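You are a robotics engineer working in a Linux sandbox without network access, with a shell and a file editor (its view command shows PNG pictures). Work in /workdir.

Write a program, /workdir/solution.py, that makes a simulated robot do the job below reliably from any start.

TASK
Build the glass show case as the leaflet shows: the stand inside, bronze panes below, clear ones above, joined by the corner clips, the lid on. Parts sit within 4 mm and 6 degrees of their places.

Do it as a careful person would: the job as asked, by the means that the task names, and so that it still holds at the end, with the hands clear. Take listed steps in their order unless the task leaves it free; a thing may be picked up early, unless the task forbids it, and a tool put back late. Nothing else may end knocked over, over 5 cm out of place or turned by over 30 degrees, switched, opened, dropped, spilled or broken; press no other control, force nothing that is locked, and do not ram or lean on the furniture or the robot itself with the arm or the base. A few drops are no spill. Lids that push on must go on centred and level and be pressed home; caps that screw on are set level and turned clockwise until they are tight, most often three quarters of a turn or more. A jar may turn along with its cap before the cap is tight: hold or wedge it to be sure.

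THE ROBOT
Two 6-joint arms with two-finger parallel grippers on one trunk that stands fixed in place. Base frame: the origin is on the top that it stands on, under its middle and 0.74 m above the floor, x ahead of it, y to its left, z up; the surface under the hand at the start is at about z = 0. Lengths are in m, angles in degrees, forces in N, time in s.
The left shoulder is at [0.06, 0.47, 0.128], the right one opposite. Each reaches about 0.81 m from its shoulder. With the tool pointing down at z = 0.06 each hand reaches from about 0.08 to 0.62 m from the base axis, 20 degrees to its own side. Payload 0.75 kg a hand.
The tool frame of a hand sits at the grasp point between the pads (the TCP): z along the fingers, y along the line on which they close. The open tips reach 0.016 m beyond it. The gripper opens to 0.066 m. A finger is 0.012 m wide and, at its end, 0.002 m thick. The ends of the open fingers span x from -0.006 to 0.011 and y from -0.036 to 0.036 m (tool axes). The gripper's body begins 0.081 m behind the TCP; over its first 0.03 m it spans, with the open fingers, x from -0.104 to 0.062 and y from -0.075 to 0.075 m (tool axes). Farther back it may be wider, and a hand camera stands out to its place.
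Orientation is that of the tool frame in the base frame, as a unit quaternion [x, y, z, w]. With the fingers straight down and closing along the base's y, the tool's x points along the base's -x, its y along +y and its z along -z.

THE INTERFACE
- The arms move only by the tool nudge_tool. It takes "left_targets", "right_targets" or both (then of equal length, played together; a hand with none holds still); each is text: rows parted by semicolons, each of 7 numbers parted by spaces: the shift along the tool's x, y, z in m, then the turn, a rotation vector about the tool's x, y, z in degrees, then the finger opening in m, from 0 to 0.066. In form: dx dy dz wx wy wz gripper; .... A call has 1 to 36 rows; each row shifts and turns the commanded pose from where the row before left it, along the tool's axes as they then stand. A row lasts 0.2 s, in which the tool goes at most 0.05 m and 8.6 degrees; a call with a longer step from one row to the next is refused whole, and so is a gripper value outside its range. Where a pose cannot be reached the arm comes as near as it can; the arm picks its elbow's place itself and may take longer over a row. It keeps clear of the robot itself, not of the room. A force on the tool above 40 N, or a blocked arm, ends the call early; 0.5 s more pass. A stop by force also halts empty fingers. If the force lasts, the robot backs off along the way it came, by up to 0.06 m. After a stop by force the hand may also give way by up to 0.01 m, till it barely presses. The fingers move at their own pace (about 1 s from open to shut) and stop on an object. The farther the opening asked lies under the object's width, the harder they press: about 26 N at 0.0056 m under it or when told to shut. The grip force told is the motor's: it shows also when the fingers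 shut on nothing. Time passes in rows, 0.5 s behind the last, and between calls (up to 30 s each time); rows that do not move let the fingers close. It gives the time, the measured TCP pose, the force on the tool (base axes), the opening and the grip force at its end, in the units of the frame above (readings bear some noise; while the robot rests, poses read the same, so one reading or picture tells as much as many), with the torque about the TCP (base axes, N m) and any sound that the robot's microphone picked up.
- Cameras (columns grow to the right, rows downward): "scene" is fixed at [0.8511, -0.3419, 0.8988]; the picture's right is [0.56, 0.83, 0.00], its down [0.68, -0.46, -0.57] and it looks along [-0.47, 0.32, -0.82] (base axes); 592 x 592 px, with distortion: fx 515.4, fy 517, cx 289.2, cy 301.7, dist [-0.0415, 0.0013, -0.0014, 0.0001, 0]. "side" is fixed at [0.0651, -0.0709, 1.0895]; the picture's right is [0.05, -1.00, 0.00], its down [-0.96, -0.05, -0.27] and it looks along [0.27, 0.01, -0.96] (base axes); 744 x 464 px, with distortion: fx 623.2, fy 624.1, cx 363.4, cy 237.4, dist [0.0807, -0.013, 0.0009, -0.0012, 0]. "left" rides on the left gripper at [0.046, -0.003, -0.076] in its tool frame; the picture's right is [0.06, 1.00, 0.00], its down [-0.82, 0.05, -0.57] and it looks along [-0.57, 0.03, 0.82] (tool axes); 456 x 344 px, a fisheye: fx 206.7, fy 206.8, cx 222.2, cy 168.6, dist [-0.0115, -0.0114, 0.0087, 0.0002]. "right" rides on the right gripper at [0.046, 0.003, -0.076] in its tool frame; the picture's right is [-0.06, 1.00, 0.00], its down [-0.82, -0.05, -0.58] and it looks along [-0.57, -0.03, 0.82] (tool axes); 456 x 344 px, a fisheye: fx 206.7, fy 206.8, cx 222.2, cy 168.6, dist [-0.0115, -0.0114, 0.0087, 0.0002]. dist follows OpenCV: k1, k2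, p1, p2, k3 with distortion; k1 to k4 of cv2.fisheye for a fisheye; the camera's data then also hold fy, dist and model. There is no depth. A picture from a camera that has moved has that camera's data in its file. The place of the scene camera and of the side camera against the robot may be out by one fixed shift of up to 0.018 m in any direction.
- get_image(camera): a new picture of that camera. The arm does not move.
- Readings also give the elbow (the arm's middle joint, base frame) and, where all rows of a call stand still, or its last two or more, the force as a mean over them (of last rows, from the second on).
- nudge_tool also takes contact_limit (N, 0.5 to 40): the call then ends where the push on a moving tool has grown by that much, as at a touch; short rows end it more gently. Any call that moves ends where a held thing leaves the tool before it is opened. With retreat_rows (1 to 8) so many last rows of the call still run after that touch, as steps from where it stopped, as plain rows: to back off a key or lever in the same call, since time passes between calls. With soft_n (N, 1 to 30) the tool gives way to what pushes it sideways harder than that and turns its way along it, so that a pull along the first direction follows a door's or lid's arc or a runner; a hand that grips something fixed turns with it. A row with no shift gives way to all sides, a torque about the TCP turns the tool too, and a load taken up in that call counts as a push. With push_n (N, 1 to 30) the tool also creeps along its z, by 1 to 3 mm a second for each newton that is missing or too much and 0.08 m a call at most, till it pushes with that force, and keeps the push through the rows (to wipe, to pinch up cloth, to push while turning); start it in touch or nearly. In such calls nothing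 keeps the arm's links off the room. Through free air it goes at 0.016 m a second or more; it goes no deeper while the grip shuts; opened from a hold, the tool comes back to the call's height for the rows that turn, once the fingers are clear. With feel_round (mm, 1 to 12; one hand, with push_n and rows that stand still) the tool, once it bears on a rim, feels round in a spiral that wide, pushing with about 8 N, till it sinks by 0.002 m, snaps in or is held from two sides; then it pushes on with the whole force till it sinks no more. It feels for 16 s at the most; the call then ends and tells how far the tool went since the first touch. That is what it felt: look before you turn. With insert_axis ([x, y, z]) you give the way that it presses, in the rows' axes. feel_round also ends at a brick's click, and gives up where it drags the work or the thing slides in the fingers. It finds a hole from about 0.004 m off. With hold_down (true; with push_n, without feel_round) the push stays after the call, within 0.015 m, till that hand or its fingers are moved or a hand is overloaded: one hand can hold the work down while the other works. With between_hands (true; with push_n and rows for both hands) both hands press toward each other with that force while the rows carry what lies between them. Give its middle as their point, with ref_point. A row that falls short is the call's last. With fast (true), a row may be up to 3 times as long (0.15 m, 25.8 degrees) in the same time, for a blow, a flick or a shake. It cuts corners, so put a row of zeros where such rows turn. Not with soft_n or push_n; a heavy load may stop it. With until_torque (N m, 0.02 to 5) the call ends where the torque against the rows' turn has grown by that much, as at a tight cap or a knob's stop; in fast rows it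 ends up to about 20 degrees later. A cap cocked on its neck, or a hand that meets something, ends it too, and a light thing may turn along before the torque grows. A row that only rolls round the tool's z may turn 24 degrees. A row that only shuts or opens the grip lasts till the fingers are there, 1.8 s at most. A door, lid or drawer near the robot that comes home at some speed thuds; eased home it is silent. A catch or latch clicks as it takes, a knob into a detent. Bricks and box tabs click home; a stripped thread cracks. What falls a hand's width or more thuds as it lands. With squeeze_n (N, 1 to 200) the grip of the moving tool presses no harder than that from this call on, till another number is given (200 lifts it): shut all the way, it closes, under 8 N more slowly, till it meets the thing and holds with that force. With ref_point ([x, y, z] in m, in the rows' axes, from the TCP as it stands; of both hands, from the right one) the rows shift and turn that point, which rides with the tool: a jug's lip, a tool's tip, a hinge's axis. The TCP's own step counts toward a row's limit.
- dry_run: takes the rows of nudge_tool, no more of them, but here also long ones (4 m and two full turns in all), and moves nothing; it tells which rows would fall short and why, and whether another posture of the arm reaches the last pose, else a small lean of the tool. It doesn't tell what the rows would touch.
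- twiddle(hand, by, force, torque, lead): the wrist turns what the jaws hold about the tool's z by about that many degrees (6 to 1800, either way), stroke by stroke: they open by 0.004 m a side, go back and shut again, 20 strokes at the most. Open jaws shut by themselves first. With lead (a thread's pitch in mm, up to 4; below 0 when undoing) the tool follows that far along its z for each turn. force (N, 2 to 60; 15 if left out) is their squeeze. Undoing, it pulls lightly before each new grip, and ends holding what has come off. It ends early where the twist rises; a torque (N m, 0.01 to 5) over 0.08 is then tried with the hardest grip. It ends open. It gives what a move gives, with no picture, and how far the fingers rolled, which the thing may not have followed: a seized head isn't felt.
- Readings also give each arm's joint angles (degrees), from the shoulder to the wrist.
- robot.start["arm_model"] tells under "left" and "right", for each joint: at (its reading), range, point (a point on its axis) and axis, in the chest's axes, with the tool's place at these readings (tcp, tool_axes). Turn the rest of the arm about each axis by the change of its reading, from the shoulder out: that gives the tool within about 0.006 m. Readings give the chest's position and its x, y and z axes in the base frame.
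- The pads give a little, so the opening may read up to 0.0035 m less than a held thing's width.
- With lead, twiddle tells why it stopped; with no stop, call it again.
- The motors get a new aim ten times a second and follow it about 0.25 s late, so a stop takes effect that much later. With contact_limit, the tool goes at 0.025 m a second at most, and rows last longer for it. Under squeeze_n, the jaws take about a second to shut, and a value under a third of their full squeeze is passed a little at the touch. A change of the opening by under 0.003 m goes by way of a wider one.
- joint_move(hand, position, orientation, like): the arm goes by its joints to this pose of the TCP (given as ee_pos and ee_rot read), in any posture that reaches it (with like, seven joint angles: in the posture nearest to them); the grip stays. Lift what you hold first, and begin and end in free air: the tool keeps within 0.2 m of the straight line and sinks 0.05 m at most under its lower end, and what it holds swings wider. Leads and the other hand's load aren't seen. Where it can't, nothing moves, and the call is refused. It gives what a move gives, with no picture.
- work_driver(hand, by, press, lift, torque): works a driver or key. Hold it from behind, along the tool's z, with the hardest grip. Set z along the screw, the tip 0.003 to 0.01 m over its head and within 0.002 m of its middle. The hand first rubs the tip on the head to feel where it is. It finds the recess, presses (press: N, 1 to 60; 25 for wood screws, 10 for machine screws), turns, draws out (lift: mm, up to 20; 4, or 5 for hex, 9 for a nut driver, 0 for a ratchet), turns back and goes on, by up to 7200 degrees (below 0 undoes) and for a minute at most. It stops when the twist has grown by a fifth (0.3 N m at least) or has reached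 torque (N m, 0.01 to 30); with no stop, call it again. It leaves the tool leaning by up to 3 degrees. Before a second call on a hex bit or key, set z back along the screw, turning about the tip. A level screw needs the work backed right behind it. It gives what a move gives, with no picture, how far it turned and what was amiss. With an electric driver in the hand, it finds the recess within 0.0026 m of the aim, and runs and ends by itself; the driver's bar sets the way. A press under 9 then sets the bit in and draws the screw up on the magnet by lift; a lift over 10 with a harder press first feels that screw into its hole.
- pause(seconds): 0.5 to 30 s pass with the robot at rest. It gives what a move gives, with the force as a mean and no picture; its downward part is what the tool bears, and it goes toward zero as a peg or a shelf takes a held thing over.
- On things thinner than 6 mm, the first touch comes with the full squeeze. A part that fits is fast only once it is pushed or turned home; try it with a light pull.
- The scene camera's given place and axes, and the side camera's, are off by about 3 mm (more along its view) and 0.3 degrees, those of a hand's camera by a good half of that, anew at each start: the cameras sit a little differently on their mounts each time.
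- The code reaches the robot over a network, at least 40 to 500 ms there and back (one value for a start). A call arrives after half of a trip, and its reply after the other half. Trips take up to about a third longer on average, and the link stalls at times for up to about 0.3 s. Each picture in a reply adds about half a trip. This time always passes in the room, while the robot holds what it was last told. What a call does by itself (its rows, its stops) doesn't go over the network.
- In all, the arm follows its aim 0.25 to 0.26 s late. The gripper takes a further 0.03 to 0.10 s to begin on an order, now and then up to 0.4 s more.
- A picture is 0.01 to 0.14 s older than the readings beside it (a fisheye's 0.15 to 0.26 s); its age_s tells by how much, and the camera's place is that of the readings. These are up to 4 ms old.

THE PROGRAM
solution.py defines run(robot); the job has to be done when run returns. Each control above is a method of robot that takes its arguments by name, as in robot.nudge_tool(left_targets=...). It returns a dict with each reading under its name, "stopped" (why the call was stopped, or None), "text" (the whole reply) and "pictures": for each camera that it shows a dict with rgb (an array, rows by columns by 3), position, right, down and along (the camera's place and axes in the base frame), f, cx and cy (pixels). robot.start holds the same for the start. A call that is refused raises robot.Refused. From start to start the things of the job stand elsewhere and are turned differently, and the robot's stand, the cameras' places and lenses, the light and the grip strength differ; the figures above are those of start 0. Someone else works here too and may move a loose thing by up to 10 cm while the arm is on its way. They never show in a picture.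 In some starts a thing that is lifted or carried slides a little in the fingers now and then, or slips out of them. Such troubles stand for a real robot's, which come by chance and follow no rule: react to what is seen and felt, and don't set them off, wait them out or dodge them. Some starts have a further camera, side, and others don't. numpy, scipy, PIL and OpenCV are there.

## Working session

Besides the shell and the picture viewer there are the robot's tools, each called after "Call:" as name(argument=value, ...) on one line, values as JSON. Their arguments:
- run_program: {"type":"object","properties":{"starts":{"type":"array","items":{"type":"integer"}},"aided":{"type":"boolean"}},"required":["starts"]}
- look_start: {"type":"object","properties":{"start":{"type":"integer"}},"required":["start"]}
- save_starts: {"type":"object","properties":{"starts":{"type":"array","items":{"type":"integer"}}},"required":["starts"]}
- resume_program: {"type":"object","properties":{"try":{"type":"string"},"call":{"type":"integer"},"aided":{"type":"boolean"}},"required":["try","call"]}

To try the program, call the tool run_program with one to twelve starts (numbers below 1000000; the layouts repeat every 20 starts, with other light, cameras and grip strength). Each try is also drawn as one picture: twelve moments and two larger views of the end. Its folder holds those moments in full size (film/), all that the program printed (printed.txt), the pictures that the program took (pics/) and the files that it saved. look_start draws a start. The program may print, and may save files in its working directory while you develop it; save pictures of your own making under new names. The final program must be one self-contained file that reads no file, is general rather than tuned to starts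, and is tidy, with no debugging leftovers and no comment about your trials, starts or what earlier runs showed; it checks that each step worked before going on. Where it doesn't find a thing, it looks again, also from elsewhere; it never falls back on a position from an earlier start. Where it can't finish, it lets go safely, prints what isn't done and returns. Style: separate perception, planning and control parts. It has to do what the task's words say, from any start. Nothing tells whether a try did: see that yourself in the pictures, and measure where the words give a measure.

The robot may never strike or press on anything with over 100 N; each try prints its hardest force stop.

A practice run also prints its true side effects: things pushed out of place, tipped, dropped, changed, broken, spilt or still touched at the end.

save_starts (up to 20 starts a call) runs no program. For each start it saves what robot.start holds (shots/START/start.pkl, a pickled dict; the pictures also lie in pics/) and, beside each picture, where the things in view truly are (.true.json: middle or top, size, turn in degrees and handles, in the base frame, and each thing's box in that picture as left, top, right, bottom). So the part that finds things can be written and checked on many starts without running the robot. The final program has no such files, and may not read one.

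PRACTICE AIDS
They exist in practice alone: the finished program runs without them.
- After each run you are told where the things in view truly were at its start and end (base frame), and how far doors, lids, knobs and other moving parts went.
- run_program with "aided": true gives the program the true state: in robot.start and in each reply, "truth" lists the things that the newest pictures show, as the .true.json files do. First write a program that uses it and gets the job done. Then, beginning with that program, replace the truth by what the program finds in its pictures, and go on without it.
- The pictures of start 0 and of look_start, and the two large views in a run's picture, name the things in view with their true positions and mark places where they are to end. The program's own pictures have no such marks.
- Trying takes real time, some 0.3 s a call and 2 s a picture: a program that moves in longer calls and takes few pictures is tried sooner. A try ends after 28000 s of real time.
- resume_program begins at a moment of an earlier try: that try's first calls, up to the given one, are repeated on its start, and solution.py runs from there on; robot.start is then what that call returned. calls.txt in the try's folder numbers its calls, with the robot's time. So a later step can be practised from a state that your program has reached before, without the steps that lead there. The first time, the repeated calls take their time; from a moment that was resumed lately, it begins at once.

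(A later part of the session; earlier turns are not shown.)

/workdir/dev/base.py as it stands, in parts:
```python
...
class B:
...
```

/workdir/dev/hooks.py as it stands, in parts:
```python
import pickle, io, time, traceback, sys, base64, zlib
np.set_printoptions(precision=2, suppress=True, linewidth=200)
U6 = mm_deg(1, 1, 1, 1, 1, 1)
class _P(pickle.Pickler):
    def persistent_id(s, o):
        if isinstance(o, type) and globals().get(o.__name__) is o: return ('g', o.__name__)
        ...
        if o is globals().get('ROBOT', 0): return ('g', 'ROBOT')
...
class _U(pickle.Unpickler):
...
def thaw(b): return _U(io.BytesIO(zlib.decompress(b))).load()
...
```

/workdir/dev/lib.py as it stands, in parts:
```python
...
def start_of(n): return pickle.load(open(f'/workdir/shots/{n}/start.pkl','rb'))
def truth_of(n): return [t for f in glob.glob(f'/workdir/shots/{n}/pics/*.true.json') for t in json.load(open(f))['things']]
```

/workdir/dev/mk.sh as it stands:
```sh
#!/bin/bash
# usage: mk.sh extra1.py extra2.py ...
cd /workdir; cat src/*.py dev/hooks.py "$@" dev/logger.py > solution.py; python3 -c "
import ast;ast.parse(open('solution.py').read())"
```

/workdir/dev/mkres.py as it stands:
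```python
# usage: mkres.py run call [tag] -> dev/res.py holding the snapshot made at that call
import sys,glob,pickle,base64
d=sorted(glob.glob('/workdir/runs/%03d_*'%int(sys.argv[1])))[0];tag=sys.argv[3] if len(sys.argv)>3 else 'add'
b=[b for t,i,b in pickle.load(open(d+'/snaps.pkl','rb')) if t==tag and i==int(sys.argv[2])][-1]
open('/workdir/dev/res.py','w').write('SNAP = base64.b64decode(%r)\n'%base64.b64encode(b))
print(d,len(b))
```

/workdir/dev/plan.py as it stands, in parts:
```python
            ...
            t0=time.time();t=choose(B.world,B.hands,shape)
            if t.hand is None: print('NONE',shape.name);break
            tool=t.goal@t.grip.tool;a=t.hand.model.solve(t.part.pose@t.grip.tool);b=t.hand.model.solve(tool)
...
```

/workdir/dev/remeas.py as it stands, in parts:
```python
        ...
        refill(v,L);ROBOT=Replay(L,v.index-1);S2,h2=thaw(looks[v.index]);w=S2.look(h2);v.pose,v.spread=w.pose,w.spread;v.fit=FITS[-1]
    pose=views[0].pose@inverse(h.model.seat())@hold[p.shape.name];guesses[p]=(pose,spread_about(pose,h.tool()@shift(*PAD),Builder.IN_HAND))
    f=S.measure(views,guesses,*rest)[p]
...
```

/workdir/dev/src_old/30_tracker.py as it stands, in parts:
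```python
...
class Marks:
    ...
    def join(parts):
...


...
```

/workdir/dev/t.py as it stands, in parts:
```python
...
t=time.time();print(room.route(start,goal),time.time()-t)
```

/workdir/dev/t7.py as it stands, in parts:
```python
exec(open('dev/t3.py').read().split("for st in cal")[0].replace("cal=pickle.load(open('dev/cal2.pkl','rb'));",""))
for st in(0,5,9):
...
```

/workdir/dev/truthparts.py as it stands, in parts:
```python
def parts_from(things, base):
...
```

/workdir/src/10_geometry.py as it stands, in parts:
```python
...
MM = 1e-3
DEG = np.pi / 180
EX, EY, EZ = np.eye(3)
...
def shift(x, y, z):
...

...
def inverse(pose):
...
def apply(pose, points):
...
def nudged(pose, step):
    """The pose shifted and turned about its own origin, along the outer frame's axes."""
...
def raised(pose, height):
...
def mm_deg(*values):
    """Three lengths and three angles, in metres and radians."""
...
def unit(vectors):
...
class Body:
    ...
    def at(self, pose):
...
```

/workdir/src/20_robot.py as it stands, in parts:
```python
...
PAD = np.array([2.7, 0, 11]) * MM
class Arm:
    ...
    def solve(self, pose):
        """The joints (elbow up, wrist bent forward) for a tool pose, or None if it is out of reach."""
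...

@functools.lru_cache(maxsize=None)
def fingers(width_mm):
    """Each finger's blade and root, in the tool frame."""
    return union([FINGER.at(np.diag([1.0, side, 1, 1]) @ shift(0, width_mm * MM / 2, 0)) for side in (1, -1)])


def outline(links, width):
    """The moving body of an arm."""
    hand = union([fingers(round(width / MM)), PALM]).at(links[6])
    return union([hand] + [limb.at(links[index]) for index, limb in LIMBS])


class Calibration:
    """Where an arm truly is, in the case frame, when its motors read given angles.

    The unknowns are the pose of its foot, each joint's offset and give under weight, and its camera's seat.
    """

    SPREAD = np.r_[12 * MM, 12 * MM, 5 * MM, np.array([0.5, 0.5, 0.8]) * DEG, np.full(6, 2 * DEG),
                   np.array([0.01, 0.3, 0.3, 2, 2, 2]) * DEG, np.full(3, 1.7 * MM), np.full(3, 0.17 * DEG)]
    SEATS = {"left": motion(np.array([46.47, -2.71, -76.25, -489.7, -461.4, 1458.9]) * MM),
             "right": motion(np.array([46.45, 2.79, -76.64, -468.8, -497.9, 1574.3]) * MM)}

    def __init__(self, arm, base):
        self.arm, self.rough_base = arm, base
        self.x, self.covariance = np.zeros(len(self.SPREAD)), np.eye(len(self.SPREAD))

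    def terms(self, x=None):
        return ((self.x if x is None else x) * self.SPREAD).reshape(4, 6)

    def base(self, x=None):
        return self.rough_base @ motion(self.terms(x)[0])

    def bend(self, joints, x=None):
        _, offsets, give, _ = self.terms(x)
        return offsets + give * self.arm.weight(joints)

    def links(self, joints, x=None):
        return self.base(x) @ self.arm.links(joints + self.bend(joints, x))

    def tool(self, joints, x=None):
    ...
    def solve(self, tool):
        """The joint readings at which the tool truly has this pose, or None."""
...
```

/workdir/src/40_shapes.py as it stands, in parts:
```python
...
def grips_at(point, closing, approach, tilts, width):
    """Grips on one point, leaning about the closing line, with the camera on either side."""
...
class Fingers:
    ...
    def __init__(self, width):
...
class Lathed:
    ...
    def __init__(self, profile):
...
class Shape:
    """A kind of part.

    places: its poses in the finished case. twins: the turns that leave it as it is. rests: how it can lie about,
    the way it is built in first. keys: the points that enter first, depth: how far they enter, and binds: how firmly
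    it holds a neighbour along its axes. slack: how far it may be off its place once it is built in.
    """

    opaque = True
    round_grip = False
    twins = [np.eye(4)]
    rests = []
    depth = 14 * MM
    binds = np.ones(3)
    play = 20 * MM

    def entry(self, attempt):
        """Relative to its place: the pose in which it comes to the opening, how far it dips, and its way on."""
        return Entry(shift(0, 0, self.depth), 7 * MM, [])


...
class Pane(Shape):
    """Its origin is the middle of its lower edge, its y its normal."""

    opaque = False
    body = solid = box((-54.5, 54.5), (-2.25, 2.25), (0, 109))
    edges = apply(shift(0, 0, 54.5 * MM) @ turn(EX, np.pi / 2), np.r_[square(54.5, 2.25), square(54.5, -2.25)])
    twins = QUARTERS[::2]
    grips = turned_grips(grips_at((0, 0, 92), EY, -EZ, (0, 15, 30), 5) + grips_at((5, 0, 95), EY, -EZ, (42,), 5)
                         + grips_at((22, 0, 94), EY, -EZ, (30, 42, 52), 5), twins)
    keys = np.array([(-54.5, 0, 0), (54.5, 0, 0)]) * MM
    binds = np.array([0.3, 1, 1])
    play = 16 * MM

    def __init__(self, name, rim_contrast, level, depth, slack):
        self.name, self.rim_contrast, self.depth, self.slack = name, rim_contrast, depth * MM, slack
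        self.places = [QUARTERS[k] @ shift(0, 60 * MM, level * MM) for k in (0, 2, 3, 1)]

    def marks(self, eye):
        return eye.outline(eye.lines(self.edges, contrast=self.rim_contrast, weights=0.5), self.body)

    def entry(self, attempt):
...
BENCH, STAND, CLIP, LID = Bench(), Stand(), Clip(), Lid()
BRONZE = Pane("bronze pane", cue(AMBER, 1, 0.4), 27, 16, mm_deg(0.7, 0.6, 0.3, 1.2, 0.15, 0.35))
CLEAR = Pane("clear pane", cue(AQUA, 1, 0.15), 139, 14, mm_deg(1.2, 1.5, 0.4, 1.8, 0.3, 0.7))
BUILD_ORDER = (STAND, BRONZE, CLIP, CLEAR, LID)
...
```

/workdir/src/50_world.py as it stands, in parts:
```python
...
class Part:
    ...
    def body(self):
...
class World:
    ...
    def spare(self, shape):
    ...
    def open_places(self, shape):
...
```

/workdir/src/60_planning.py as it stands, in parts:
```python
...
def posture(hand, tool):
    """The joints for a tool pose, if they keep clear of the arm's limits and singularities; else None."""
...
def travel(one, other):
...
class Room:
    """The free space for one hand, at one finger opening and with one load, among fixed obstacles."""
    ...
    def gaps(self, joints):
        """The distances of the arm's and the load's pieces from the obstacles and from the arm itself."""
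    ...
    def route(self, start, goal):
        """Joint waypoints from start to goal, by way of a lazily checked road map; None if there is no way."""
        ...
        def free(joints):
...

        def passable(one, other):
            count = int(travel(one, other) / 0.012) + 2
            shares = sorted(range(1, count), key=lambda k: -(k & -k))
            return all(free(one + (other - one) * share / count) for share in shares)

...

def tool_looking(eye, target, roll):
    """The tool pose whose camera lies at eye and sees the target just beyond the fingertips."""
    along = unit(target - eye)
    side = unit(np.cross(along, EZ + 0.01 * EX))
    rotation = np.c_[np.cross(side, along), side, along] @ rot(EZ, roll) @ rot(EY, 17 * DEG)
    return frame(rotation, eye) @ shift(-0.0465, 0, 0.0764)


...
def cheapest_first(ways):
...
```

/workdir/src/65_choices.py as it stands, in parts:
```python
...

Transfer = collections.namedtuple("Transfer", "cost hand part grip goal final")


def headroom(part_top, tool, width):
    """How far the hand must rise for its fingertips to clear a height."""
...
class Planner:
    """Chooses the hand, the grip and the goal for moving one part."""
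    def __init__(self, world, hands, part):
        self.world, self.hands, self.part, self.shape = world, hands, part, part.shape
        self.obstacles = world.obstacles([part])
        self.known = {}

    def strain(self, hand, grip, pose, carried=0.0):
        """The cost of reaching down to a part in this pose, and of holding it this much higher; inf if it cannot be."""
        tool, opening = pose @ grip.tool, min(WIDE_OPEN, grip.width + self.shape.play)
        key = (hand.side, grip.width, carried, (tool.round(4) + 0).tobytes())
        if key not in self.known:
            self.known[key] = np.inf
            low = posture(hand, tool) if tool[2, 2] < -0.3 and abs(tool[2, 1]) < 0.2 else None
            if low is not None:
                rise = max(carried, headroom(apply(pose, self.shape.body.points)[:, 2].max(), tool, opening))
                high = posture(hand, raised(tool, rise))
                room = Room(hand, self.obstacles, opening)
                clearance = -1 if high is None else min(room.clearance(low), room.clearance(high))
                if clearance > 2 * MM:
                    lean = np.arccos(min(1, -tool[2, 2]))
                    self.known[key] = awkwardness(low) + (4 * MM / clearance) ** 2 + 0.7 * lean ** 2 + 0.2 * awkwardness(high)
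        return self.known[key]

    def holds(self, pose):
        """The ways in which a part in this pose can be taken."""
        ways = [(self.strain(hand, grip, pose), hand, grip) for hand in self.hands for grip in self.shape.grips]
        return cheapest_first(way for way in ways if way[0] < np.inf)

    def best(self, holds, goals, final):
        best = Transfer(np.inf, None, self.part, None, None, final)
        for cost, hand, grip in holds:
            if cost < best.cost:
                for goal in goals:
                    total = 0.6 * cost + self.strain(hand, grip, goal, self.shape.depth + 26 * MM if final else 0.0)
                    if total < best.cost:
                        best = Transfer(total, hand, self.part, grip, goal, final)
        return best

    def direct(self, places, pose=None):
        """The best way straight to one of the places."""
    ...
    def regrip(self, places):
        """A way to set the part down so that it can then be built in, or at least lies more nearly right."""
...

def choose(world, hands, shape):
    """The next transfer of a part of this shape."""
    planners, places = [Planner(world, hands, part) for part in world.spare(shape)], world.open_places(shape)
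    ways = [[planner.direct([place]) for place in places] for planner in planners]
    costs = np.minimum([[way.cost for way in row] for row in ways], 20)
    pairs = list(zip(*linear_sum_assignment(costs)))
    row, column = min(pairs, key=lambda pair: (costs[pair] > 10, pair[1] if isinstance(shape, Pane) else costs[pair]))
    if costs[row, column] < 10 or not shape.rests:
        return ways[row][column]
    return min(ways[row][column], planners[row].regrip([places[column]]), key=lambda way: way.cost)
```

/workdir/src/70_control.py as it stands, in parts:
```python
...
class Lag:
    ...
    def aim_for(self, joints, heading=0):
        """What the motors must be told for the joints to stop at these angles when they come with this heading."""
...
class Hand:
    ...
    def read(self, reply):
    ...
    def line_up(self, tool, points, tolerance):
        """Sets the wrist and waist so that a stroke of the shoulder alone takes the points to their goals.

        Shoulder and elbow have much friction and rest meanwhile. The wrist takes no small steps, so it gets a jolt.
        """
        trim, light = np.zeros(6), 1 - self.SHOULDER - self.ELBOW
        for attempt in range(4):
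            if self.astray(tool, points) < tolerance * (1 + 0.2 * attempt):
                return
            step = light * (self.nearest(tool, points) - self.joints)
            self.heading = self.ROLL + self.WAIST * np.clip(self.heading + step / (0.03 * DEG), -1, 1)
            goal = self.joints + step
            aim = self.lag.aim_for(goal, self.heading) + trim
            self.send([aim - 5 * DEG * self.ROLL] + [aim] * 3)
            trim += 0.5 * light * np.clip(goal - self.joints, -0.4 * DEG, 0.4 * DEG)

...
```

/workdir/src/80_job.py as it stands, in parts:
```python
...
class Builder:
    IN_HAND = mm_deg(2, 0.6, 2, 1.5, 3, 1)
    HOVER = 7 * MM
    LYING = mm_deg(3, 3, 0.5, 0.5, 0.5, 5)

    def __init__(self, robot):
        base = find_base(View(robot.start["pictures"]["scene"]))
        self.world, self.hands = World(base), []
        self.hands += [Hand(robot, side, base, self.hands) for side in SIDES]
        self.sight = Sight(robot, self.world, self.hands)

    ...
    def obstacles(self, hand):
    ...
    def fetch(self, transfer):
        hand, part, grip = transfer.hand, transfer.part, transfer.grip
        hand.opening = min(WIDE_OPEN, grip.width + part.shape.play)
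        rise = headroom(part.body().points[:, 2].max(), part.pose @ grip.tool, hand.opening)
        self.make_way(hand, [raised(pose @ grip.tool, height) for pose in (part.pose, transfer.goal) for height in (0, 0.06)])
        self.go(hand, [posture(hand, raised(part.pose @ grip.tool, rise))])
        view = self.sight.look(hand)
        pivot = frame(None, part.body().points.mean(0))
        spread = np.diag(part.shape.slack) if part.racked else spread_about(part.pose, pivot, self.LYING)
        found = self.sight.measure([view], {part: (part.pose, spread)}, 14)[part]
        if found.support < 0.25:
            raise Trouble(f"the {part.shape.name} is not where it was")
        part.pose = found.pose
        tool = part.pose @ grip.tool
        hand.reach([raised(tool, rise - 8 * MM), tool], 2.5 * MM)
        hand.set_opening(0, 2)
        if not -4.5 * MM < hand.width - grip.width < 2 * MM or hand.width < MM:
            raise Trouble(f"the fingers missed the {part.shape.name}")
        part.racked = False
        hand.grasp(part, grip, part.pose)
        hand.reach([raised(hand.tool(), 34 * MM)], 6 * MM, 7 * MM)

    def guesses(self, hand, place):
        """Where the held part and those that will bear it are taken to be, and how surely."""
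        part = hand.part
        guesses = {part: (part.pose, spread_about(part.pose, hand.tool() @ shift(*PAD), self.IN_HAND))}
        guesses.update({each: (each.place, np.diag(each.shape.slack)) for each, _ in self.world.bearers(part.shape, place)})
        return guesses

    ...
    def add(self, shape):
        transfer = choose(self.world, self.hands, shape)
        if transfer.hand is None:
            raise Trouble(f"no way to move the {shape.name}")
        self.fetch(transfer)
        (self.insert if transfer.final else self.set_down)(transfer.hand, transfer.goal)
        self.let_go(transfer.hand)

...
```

```bash
cd /workdir; cat > dev/ed.py <<'E'
def sub(f,a,b,n=1):
    import glob
    f=glob.glob('/workdir/src/%s*'%f)[0] if f.isdigit() else f
    s=open(f).read(); assert a in s,(f,a); open(f,'w').write(s.replace(a,b) if n==0 else s.replace(a,b,n))
def between(f,a,b,new):
    import glob
    f=glob.glob('/workdir/src/%s*'%f)[0] if f.isdigit() else f
    s=open(f).read();i=s.index(a);j=len(s) if b is None else s.index(b,i);open(f,'w').write(s[:i]+new+s[j:])
E
python3 - <<'E'
exec(open('dev/ed.py').read())
between('60','        def passable(one, other):','def tool_looking','''        @functools.lru_cache(maxsize=None)
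        def passable(one, other):
            count = int(travel(nodes[one], nodes[other]) / 0.012) + 2
            shares = sorted(range(1, count), key=lambda k: -(k & -k))
            return all(free(nodes[one] + (nodes[other] - nodes[one]) * share / count) for share in shares)

        nodes = [start, goal]
        for batch in ((), self.waypoints(start, goal), self.strays(start, goal)):
            nodes += [joints for joints in batch if joints is not None and free(joints)]
            path = shortest_path(travel(np.array(nodes)[:, None], np.array(nodes)) + 0.05, passable)
            if path is not None:
                return [nodes[index] for index in path[1:]]
        return None

    def drawn_back(self, joints, rise, pull):
        """The tool's pose in a posture, but higher and nearer to the shoulder."""
        model = self.hand.model
        tool = model.tool(joints)
        inward = unit((apply(model.base(), self.hand.arm.shoulder) - tool[:3, 3]) * (1, 1, 0))
        return shift(*(rise * EZ + pull * inward)) @ tool

    def waypoints(self, start, goal):
        for share, rise, pull in itertools.product((0, 1, 0.5, 0.25, 0.75), (0, 0.04, 0.09, 0.15, 0.23), (0, 0.06, 0.14, 0.24)):
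            if rise + pull > 0:
                yield posture(self.hand, self.drawn_back(start + share * (goal - start), rise, pull))

    def strays(self, start, goal):
        random = np.random.default_rng(0)
        for _ in range(260):
            shares = np.clip(random.uniform(-0.4, 1.4) + random.normal(0, (0, 0, 0, 0.2, 0.2, 0.5)), 0, 1)
            size = random.uniform(0.1, 1)
            tool = self.drawn_back(start + shares * (goal - start), *size * random.uniform((0, -0.05), (0.3, 0.25)))
            yield posture(self.hand, nudged(tool, size * random.normal(0, mm_deg(60, 60, 10, 12, 12, 20))))


def shortest_path(lengths, passable):
    """The nodes from node 0 to node 1; edges are only checked once they lie on the shortest way."""
    while True:
        before = dijkstra(lengths, indices=1, return_predecessors=True)[1]
        if before[0] < 0:
            return None
        path = [0]
        while path[-1] != 1:
            path.append(before[path[-1]])
        blocked = next((edge for edge in zip(path, path[1:]) if not passable(*sorted(edge))), None)
        if blocked is None:
            return path
        lengths[blocked] = lengths[blocked[::-1]] = 0


''')
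sub('65','        self.known = {}\n','        self.known, self.barred = {}, []\n')
sub('65','''        ways = [(self.strain(hand, grip, pose), hand, grip) for hand in self.hands for grip in self.shape.grips]
        return cheapest_first(way for way in ways if way[0] < np.inf)
''','''        ways = [(self.strain(hand, grip, pose, LIFT) + self.reluctance(hand, grip, pose), hand, grip)
                for hand in self.hands for grip in self.shape.grips]
        return cheapest_first(way for way in ways if way[0] < np.inf)

    def reluctance(self, hand, grip, pose):
        """The cost of reaching across the case, and of grips like those that led nowhere."""
        across = pose[1, 3] * hand.arm.shoulder[1] < 0
        return 1.2 * across + sum(np.inf if grip is way.grip else 0.4 for way in self.barred if way.hand is hand)

    def has_route(self, transfer):
        hand, grip = transfer.hand, transfer.grip
        ends = [posture(hand, raised(pose @ grip.tool, rise))
                for pose, rise in ((self.part.pose, LIFT), (transfer.goal, self.carried(transfer.final)))]
        return Room(hand, self.obstacles, grip.width, self.shape.body.at(inverse(grip.tool))).route(*ends) is not None

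    def carried(self, final):
        """How high over its goal the part arrives."""
        return self.shape.depth + 29 * MM if final else LIFT
''')
sub('65','self.strain(hand, grip, goal, self.shape.depth + 26 * MM if final else 0.0)','self.strain(hand, grip, goal, self.carried(final))')
sub('65','def strain(self, hand, grip, pose, carried=0.0):','def strain(self, hand, grip, pose, carried):')
sub('65','''Transfer = collections.namedtuple("Transfer", "cost hand part grip goal final")
''','''Transfer = collections.namedtuple("Transfer", "cost hand part grip goal final")
LIFT = 34 * MM
''')
between('65','def choose(',None,'''def choose(world, hands, shape):
    """The next transfer of a part of this shape, or None."""
    planners, places = [Planner(world, hands, part) for part in world.spare(shape)], world.open_places(shape)
    for _ in range(10):
        ways = [[planner.direct([place]) for place in places] for planner in planners]
        costs = np.minimum([[way.cost for way in row] for row in ways], 20)
        pairs = list(zip(*linear_sum_assignment(costs)))
        row, column = min(pairs, key=lambda pair: (costs[pair] > 10, pair[1] if isinstance(shape, Pane) else costs[pair]))
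        way, planner = ways[row][column], planners[row]
        if way.cost > 10 and shape.rests:
            way = min(way, planner.regrip([places[column]]), key=lambda each: each.cost)
        if way.hand is None:
            return None
        if planner.has_route(way):
            return way
        planner.barred.append(way)
    return None


''')
sub('80','        if transfer.hand is None:','        if transfer is None:')
sub('80','raised(hand.tool(), 34 * MM)','raised(hand.tool(), LIFT)')
sub('80','    IN_HAND = mm_deg(2, 0.6, 2, 1.5, 3, 1)\n','')
sub('80','self.IN_HAND','part.shape.in_hand')
sub('40','    play = 20 * MM\n','    play = 20 * MM\n    in_hand = mm_deg(2, 0.6, 2, 1.5, 3, 1)\n')
sub('40','    binds = np.array([0.3, 1, 1])\n','    binds = np.array([0.3, 1, 1])\n    in_hand = mm_deg(2, 0.4, 2, 0.45, 3, 0.5)\n')
sub('40','def __init__(self, name, rim_contrast, level, depth, slack):','def __init__(self, name, rim_contrast, quarters, level, depth, slack):')
sub('40','for k in (0, 2, 3, 1)]','for k in quarters]')
sub('40','0.4), 27, 16,','0.4), (2, 0, 3, 1), 27, 16,');sub('40','0.15), 139, 14,','0.15), (0, 2, 3, 1), 139, 14,')
sub('70','aim = self.lag.aim_for(goal, self.heading) + trim','aim = self.lag.aim_for(goal, self.heading * (1 - 0.5 * self.WAIST)) + trim')
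sub('70','trim += 0.5 * light','trim = 0.5 * trim + 0.4 * light')
sub('dev/plan.py',"if t.hand is None","if t is None")
E
sed -i 's/Builder.IN_HAND/p.shape.in_hand/' dev/remeas.py
python3 dev/t.py | tail -1 | cut -c1-300; python3 dev/plan.py 3 12 | cut -c1-190; python3 dev/remeas.py 12
```

```text
95
3 stand left [163. 362.] -> [0. 0.] True cost 0.1 z [ 0.   -0.26 -0.97] xz -0.3 [116.  -3.  46.   9.] [68. -6. 65. 25.] 0 2.8s
3 bronze pane right [  5. 175.] -> [ -0. -60.] True cost 1.1 z [ 0.5  -0.   -0.87] xz -0.5 [ 67.  14.  53. -29.] [107. -33.  65.  93.] 0 2.7s
3 bronze pane left [ 47. 175.] -> [ 0. 60.] True cost 0.1 z [ 0.  0. -1.] xz 0.0 [91.  0. 74. 35.] [ 66.   0.  84. 113.] 0 1.3s
3 bronze pane left [ 89. 175.] -> [60. -0.] True cost 0.4 z [-0.   -0.26 -0.97] xz 0.3 [71.  9. 92. 35.] [  55.   -7.   75. -150.] 0 3.3s
3 bronze pane left [131. 175.] -> [-60.   0.] True cost 0.1 z [-0.   -0.26 -0.97] xz -0.3 [ 88. -12.  64.  52.] [71. -4. 67. 17.] 0 1.1s
3 clip left [-24. 367.] -> [-60.  60.] True cost 0.2 z [ 0.  0. -1.] xz 0.0 [137.   0.  52.  -7.] [ 67.   0.  87. -71.] 2 0.9s
3 clip left [ 52. 366.] -> [60. 60.] True cost 0.3 z [ 0.26 -0.   -0.97] xz -0.3 [ 125.   16.   59. -122.] [ 64.  14.  82. -69.] 2 1.1s
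3 clip left [ 71. 286.] -> [-60. -60.] True cost 0.6 z [ 0.   -0.5  -0.87] xz -0.5 [131. -43.  43.  98.] [ 74. -10.  52.  21.] 2 1.5s
3 clip left [-85. 336.] -> [ 60. -60.] True cost 0.7 z [-0.   -0.5  -0.87] xz 0.5 [146. -34.  58. -51.] [  58.  -16.   61. -146.] 2 1.5s
3 clear pane right [ 131. -175.] -> [ 0. 60.] True cost 0.9 z [ 0.5  -0.   -0.87] xz -0.5 [112.  34.  58. -87.] [ 54. -30.  94.  78.] 2 4.0s
3 clear pane right [   5. -175.] -> [ -0. -60.] True cost 0.1 z [ 0.  0. -1.] xz 0.0 [116.   0.  68. -39.] [74.  0. 96. 61.] 2 1.3s
3 clear pane right [  47. -175.] -> [60. -0.] True cost 0.2 z [ 0.    0.26 -0.97] xz 0.3 [119.  14.  57. 121.] [ 66.   9.  85. 145.] 2 1.3s
3 clear pane right [  89. -175.] -> [-60.   0.] True cost 0.1 z [ 0.  0. -1.] xz 0.0 [104.   0.  70. 130.] [ 64.   0.  99. -18.] 2 1.6s
3 lid right [  33. -346.] -> [0. 0.] True cost 0.1 z [ 0.    0.26 -0.97] xz -0.3 [147.  -7.  40.  21.] [ 64.   7.  90. -27.] 4 2.5s
12 stand left [230. 374.] -> [0. 0.] True cost 0.1 z [ 0.  0. -1.] xz 0.0 [77.  0. 73. 18.] [  58.    0.   84. -122.] 0 2.2s
12 bronze pane left [  5. 175.] -> [ -0. -60.] True cost 0.8 z [ 0.5  -0.   -0.87] xz 0.5 [ 123.  -33.   49. -104.] [ 51.  30.  82. 100.] 0 7.5s
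12 bronze pane left [131. 175.] -> [ 0. 60.] True cost 0.1 z [ 0.  0. -1.] xz 0.0 [75.  0. 80. 52.] [ 74.   0.  81. 121.] 0 1.1s
12 bronze pane left [ 89. 175.] -> [60. -0.] True cost 0.2 z [-0.   -0.26 -0.97] xz 0.3 [74. 10. 90. 42.] [  61.   -9.   73. -142.] 0 4.2s
12 bronze pane left [ 47. 175.] -> [-60.   0.] True cost 0.0 z [ 0.  0. -1.] xz 0.0 [  94.    0.   73. -135.] [62.  0. 86. 21.] 0 1.4s
12 clip left [-27. 300.] -> [-60.  60.] True cost 0.2 z [ 0.  0. -1.] xz 0.0 [131.   0.  52.  98.] [ 77.   0.  83. 116.] 2 1.7s
12 clip left [ 71. 286.] -> [60. 60.] True cost 0.2 z [ 0.  0. -1.] xz 0.0 [108.   0.  58. -29.] [ 62.   0.  89. 125.] 2 1.0s
12 clip left [ 65. 425.] -> [-60. -60.] True cost 0.3 z [ 0.   -0.26 -0.97] xz -0.3 [ 117.   14.   63. -131.] [64. -6. 73. 23.] 2 1.4s
12 clip left [ -1. 406.] -> [ 60. -60.] True cost 0.6 z [-0.   -0.5  -0.87] xz -0.5 [ 123.   21.   73. -147.] [ 62. -20.  62.  42.] 2 4.7s
12 clear pane right [ 131. -175.] -> [ -0. -60.] True cost 0.5 z [ 0.26 -0.   -0.97] xz 0.3 [ 86.  14.  67. 118.] [  63.  -14.   92. -116.] 2 24.1s
12 clear pane right [  47. -175.] -> [60. -0.] True cost 0.8 z [ 0.    0.5  -0.87] xz -0.5 [115.  33.  52. -78.] [ 64.  20.  73. -43.] 2 16.5s
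12 clear pane right [   5. -175.] -> [-60.   0.] True cost 0.4 z [ 0.    0.26 -0.97] xz -0.3 [110.  13.  58. -52.] [ 60.   6.  85. -24.] 2 9.4s
NONE clear pane
12 lid right [  77. -412.] -> [0. 0.] True cost 0.6 z [ 0.    0.5  -0.87] xz 0.5 [97. -5. 90. -8.] [ 63.  17.  76. 145.] 3 14.3s
27 stand 0.49/218 err [ 0.2 -0.6 -0.8] tilt 7.6/6 hold [-0.66  1.01  0.34  0.98  0.61  0.06] looks ['0.70', '0.69']
32 stand 0.46/235 err [ 0.   0.2 -1.3] tilt 6.0/5 hold [-0.81  1.62  0.54  1.26  0.57  0.09] looks ['0.70', '0.69']
41 stand 0.63/161 err [ 0.2 -0.4 -0.5] tilt 1.6/1 hold [-2.99  2.29  0.66  1.86  2.43  0.04] looks ['0.66', '0.70']
55 bronze pane 0.56/143 err [ 0.  -0.1  0.2] tilt 4.3/4 hold [-0.27 -0.39  0.48 -0.23  0.3  -0.18] looks ['0.57', '0.54']
59 bronze pane 0.56/143 err [-0.4 -0.8  0.6] tilt 3.4/4 hold [-0.06 -0.32  1.14 -0.2  -0.18 -0.23] looks ['0.57', '0.54']
65 bronze pane 0.58/144 err [-0.  -0.5 -0.2] tilt 4.9/5 hold [-0.29 -0.51  0.57 -0.27  0.   -0.15] looks ['0.60', '0.55']
68 bronze pane 0.55/143 err [-0.5 -0.7  0.3] tilt 3.8/4 hold [-0.1  -0.39  1.09 -0.23 -0.2  -0.25] looks ['0.58', '0.54']
73 bronze pane 0.56/87 err [-1.1 -1.4 -0.4] tilt 1.0/0 hold [-0.87  0.66  0.49  0.5   0.07 -0.26] looks ['0.60', '0.54']Traceback (most recent call last):
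  File "/workdir/dev/t.py", line 9, in <module>
    print(np.array([room.clearance(w) for w in n])/MM)
                    ~~~~~~~~~~~~~~^^^
  File "/workdir/src/60_planning.py", line 38, in clearance
    return self.gaps(joints).min()
           ~~~~~~~~~^^^^^^^^
  File "/workdir/src/60_planning.py", line 30, in gaps
    links = self.hand.model.links(joints)
  File "/workdir/src/20_robot.py", line 128, in links
    return self.base(x) @ self.arm.links(joints + self.bend(joints, x))
                                                  ~~~~~~~~~^^^^^^^^^^^
  File "/workdir/src/20_robot.py", line 125, in bend
    return offsets + give * self.arm.weight(joints)
                            ~~~~~~~~~~~~~~~^^^^^^^^
  File "/workdir/src/20_robot.py", line 45, in weight
    links = self.links(joints)
  File "/workdir/src/20_robot.py", line 28, in links
    for axis, angle, lever in zip(self.AXES, joints, self.LEVERS):
                              ~~~^^^^^^^^^^^^^^^^^^^^^^^^^^^^^^^^
TypeError: 'NoneType' object is not iterable
```

```bash
cd /workdir; python3 - <<'E'
exec(open('dev/ed.py').read())
sub('40','''+ grips_at((22, 0, 94), EY, -EZ, (30, 42, 52), 5), twins)''','''+ grips_at((22, 0, 94), EY, -EZ, (30, 42, 52), 5) + grips_at((36, 0, 93), EY, -EZ, (52, 61, 70), 5), twins)''')
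E
cat > dev/t.py <<'E'
exec(open('dev/lib.py').read());exec(open('dev/truthparts.py').read())
class R: pass
for n in map(int,sys.argv[1:]):
    r=R();r.start=start_of(n);B=Builder(r);T=truth_of(n);pl=[t for t in T if t['name']=='case plinth'][0]['centre']
    base=shift(-pl[0],-pl[1],0);B.world.base=base
    for h in B.hands: h.model.rough_base=base
    B.world.parts+=parts_from(T,base);B.world.unexplored=[]
    for shape in BUILD_ORDER[:3]:
        for p,pl in zip(B.world.spare(shape),shape.places): p.pose=p.place=pl;p.racked=False
    place=CLEAR.places[0]
    for p in B.world.spare(CLEAR)[::3]:
        P=Planner(B.world,B.hands,p);print(p.pose[:3,3])
        for h in B.hands:
            for k,g in enumerate(CLEAR.grips):
                a=P.strain(h,g,p.pose,LIFT);bs=[P.strain(h,g,place@t,P.carried(True)) for t in CLEAR.twins];b=min(bs)
                if a+b<20:
                    goal=place@CLEAR.twins[int(np.argmin(bs))];t0=time.time();ok=P.has_route(Transfer(0,h,p,g,goal,True))
                    print(' ',h.side,k,apply(g.tool,PAD)/MM,'lean %.0f'%np.degrees(np.arccos(-g.tool[2,2])),'xz %.1f'%g.tool[2,0],'%.1f %.1f'%(a,b),(h.model.solve(p.pose@g.tool)/DEG).round(),(h.model.solve(goal@g.tool)/DEG).round(),ok,'%.1fs'%(time.time()-t0))
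E
python3 dev/t.py 12
```

```text
[ 0.01 -0.18  0.01]
  right 32 [-22.   0.  94.] lean 52 xz 0.8 0.8 2.7 [ 23.  -3. 134.  70.  51.  65.] [ 84.  39.  44. -52.  90. -99.] False 5.5s
[ 0.13 -0.18  0.01]
  right 32 [-22.   0.  94.] lean 52 xz 0.8 0.8 2.7 [ 16.  16. 107.  62.  59.  70.] [ 84.  39.  44. -52.  90. -99.] False 4.8s
```

```bash
cd /workdir; python3 - <<'E'
s=open('dev/t.py').read()
s=s[:s.index("    for p in B.world.spare(CLEAR)[::3]:")]+'''
    p=B.world.spare(CLEAR)[0];P=Planner(B.world,B.hands,p)
    def why(h,g,pose,c):
        tool=pose@g.tool;o=[]
        for rise in (0,max(c,headroom(apply(pose,CLEAR.body.points)[:,2].max(),tool,.021))):
            q=h.model.solve(raised(tool,rise))
            if q is None: o.append('none');continue
            G=Room(h,P.obstacles,.021).gaps(q);n=len(P.obstacles.counts);k=G.argmin()
            o.append('%s %.0f(%d,%d)'%((q[2:]/DEG).round().astype(int),G.min()/MM,k//n,k%n))
        return ' '.join(o)
    for h in B.hands:
        for k,g in enumerate(CLEAR.grips):
            if -g.tool[2,2]<.8:
                a=why(h,g,p.pose,LIFT);b=[why(h,g,place@t,P.carried(True)) for t in CLEAR.twins]
                if not a.startswith('none'): print(h.side[0],k,(apply(g.tool,PAD)/MM).round().astype(int),'lean %.0f'%np.degrees(np.arccos(-g.tool[2,2])),'xz %.1f'%g.tool[2,0],a,'=>',[x for x in b if not x.startswith('none')])
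'''
open('dev/t3.py','w').write(s)
E
python3 dev/t3.py 12
```

```text
l 6 [ 5  0 95] lean 42 xz 0.7 [  49  -24   48 -143] -10(5,11) [  43  -22   54 -146] 1(5,27) => ['[81 42 78 97] 38(11,7) [ 73  41  85 103] 36(11,2)']
l 7 [ 5  0 95] lean 42 xz -0.7 [ 47 -23  50  36] -3(6,11) [ 40 -21  56  33] 7(6,27) => ['[ 81  42  79 -82] 38(11,7) [ 72  41  85 -76] 35(11,2)']
l 10 [22  0 94] lean 42 xz 0.7 [  57  -26   45 -140] -7(4,24) [  52  -23   51 -144] 12(5,24) => ['[83 42 79 95] 38(11,7) [ 74  41  86 101] 34(11,2)']
l 11 [22  0 94] lean 42 xz -0.7 [ 55 -25  46  39] -15(6,11) [ 49 -23  52  35] 7(6,27) => ['[ 82  42  80 -84] 38(11,7) [ 73  41  86 -78] 34(11,2)']
l 12 [22  0 94] lean 52 xz 0.8 [  69  -45   33 -121] -23(4,26) [  66  -39   37 -128] 1(5,27) => ['[88 53 78 87] 32(7,10) [81 52 83 93] 32(7,10)']
l 13 [22  0 94] lean 52 xz -0.8 [ 67 -43  33  57] -23(6,11) [ 64 -38  38  51] 2(6,11) => ['[ 87  53  78 -92] 35(7,10) [ 80  52  83 -86] 35(7,10)']
l 14 [36  0 93] lean 52 xz 0.8 [  74  -48   32 -117] -23(4,26) [  70  -42   36 -125] 0(5,28) => ['[89 53 79 86] 19(7,10) [82 52 84 92] 19(7,10)']
l 15 [36  0 93] lean 52 xz -0.8 [ 72 -46  32  61] -15(4,25) [ 69 -41  36  54] 7(1,26) => ['[ 88  53  80 -93] 22(7,10) [ 81  52  84 -87] 22(7,10)']
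l 16 [36  0 93] lean 61 xz 0.9 [ 81 -76  27 -89] -43(5,20) [  78  -67   29 -100] -7(5,20) => ['[93 62 80 78] 5(7,10) [87 61 84 85] 5(7,10)']
l 17 [36  0 93] lean 61 xz -0.9 [ 80 -75  27  89] -26(4,26) [ 77 -65  29  78] -3(1,27) => ['[  92   62   80 -101] 8(7,10) [ 86  61  84 -94] 8(7,10)']
l 18 [36  0 93] lean 70 xz 0.9 [  86 -105   30  -61] -51(5,20) [ 84 -96  29 -71] -26(5,20) => ['[97 72 82 71] -3(7,10) [91 71 84 79] -3(7,10)']
l 19 [36  0 93] lean 70 xz -0.9 [  85 -104   30  117] -26(4,13) [ 83 -95  29 107] -13(1,27) => ['[  96   72   82 -108] -1(7,10) [  91   71   84 -101] -1(7,10)']
r 6 [ 5  0 95] lean 42 xz 0.7 [ 70 -21 112 -31] -10(5,11) [ 66 -22 117 -33] 1(5,27) => ['[  29  -41   96 -109] 13(11,2) none']
r 7 [ 5  0 95] lean 42 xz -0.7 [ 71 -21 112 149] -13(11,6) [ 67 -22 117 147] -10(11,6) => ['[ 26 -41  97  70] 12(11,2) none']
r 10 [22  0 94] lean 42 xz 0.7 [ 65 -21 114 -31] -7(4,24) [ 60 -22 120 -33] 11(11,3) => ['[  32  -42   96 -107] 14(11,2) none']
r 11 [22  0 94] lean 42 xz -0.7 [ 66 -21 114 149] -15(6,11) [ 61 -22 120 147] -11(11,6) => ['[ 30 -42  97  72] 13(11,2) none']
r 12 [22  0 94] lean 52 xz 0.8 [ 58 -26 124 -32] -23(4,26) none => ['[ 44 -52  90 -99] 4(10,10) [  27  -52   97 -109] 8(10,10)']
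r 13 [22  0 94] lean 52 xz -0.8 [ 59 -26 123 147] -23(6,11) none => ['[ 42 -52  90  80] 7(10,10) [ 24 -52  98  69] 10(11,2)']
r 26 [-5  0 95] lean 42 xz 0.7 [127  53  46  85] 6(0,15) [124  48  51  93] 16(0,15) => ['[  29  -41   96 -109] 13(11,2) none']
r 27 [-5  0 95] lean 42 xz -0.7 [127  53  46 -93] 6(2,15) [123  48  51 -86] 16(2,15) => ['[ 26 -41  97  70] 12(11,2) none']
r 30 [-22   0  94] lean 42 xz 0.7 [129  53  48  83] 10(0,15) [125  48  53  91] 20(0,15) => ['[  32  -42   96 -107] 14(11,2) none']
r 31 [-22   0  94] lean 42 xz -0.7 [128  53  48 -96] 10(2,15) [124  48  53 -88] 21(2,15) => ['[ 30 -42  97  72] 13(11,2) none']
r 32 [-22   0  94] lean 52 xz 0.8 [134  70  51  65] 9(0,15) [130  64  54  74] 18(0,15) => ['[ 44 -52  90 -99] 4(10,10) [  27  -52   97 -109] 8(10,10)']
r 33 [-22   0  94] lean 52 xz -0.8 [ 133   69   51 -114] 9(2,15) [ 129   63   54 -104] 18(2,15) => ['[ 42 -52  90  80] 7(10,10) [ 24 -52  98  69] 10(11,2)']
r 34 [-36   0  93] lean 52 xz 0.8 [135  69  53  64] 13(0,15) [131  63  56  73] 22(0,15) => ['[ 45 -52  91 -98] -7(10,10) [  29  -52   98 -107] -4(10,10)']
r 35 [-36   0  93] lean 52 xz -0.8 [ 134   68   53 -115] 13(2,15) [ 131   63   56 -106] 22(2,15) => ['[ 44 -52  91  81] -4(10,10) [ 26 -53  99  71] -0(10,10)']
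r 36 [-36   0  93] lean 61 xz 0.9 [138  80  58  50] 13(0,15) [135  75  60  59] 20(0,15) => ['[ 52 -61  88 -92] -20(10,10) [  41  -61   93 -100] -18(10,10)']
r 37 [-36   0  93] lean 61 xz -0.9 [ 137   80   58 -129] 13(2,15) [ 134   75   60 -119] 20(2,15) => ['[ 51 -61  88  87] -17(10,10) [ 40 -61  93  79] -15(10,10)']
r 38 [-36   0  93] lean 70 xz 0.9 [140  89  66  38] -2(5,21) [138  85  67  47] 19(0,15) => ['[ 57 -70  87 -86] -27(10,10) [ 49 -70  90 -93] -26(10,10)']
r 39 [-36   0  93] lean 70 xz -0.9 [ 140   89   66 -141] 14(2,15) [ 138   85   66 -131] 19(2,15) => ['[ 56 -70  87  94] -26(10,10) [ 48 -70  90  86] -24(10,10)']
```

```bash
cd /workdir; python3 dev/mkres.py 12 76; cat > dev/x5.py <<'E'
def run(robot):
    B=thaw(SNAP)[0]
    for shape in (BRONZE,BRONZE,BRONZE,CLIP): B.add(shape)
E
dev/mk.sh dev/res.py dev/x5.py
```

```text
/workdir/runs/012_start3 13692
```

Call:
resume_program(try="012_start3", call=76, aided=true)

```text
start 3: the program ran to its end; ended at 361 s after 104 calls; force stops 0; side effects: none; picture: runs/013_start3/film.png
truly, at the start (base frame, m): display stand middle [0.418, 0.312, 0.049], turned 71.0 degrees; case lid middle [0.288, -0.396, 0.037], turned -175.0 degrees; bronze pane middle [0.26, 0.125, 0.07], turned -90.0 degrees; clear pane middle [0.26, -0.225, 0.07], turned -90.0 degrees; corner clip middle [0.233, 0.305, 0.031], turned 56.0 degrees; bronze pane middle [0.302, 0.125, 0.07], turned -90.0 degrees; clear pane middle [0.302, -0.225, 0.07], turned -90.0 degrees; corner clip middle [0.169, 0.299, 0.031], turned -132.0 degrees; bronze pane middle [0.344, 0.125, 0.07], turned -90.0 degrees; clear pane middle [0.344, -0.225, 0.07], turned -90.0 degrees; corner clip middle [0.312, 0.304, 0.031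], turned 68.0 degrees; bronze pane middle [0.386, 0.125, 0.07], turned -90.0 degrees; clear pane middle [0.386, -0.225, 0.07], turned -90.0 degrees; corner clip middle [0.335, 0.245, 0.031], turned -180.0 degrees; case plinth middle [0.255, -0.05, 0.029], turned -90.0 degrees; show case job board middle [0.285, -0.05, 0.016], turned -90.0 degrees
truly, at the end (base frame, m): display stand middle [0.255, -0.05, 0.061], turned 41.0 degrees; case lid middle [0.288, -0.396, 0.037], turned -175.0 degrees; bronze pane middle [0.255, -0.111, 0.082], turned -180.0 degrees; clear pane middle [0.26, -0.225, 0.07], turned -90.0 degrees; corner clip middle [0.203, 0.002, 0.138], turned 90.0 degrees; bronze pane middle [0.255, 0.011, 0.082], turned -180.0 degrees; clear pane middle [0.302, -0.225, 0.07], turned -90.0 degrees; corner clip middle [0.169, 0.299, 0.031], turned -132.0 degrees; bronze pane middle [0.316, -0.05, 0.082], turned -90.0 degrees; clear pane middle [0.344, -0.225, 0.07], turned -90.0 degrees; corner clip middle [0.312, 0.304, 0.031], turned 68.0 degrees; bronze pane middle [0.194, -0.05, 0.082], turned -90.0 degrees; clear pane middle [0.386, -0.225, 0.07], turned -90.0 degrees; corner clip middle [0.335, 0.245, 0.031], turned 180.0 degrees; case plinth middle [0.255, -0.05, 0.029], turned -90.0 degrees; show case job board middle [0.285, -0.05, 0.016], turned -90.0 degrees
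calls 104 real 377 in calls 338
```

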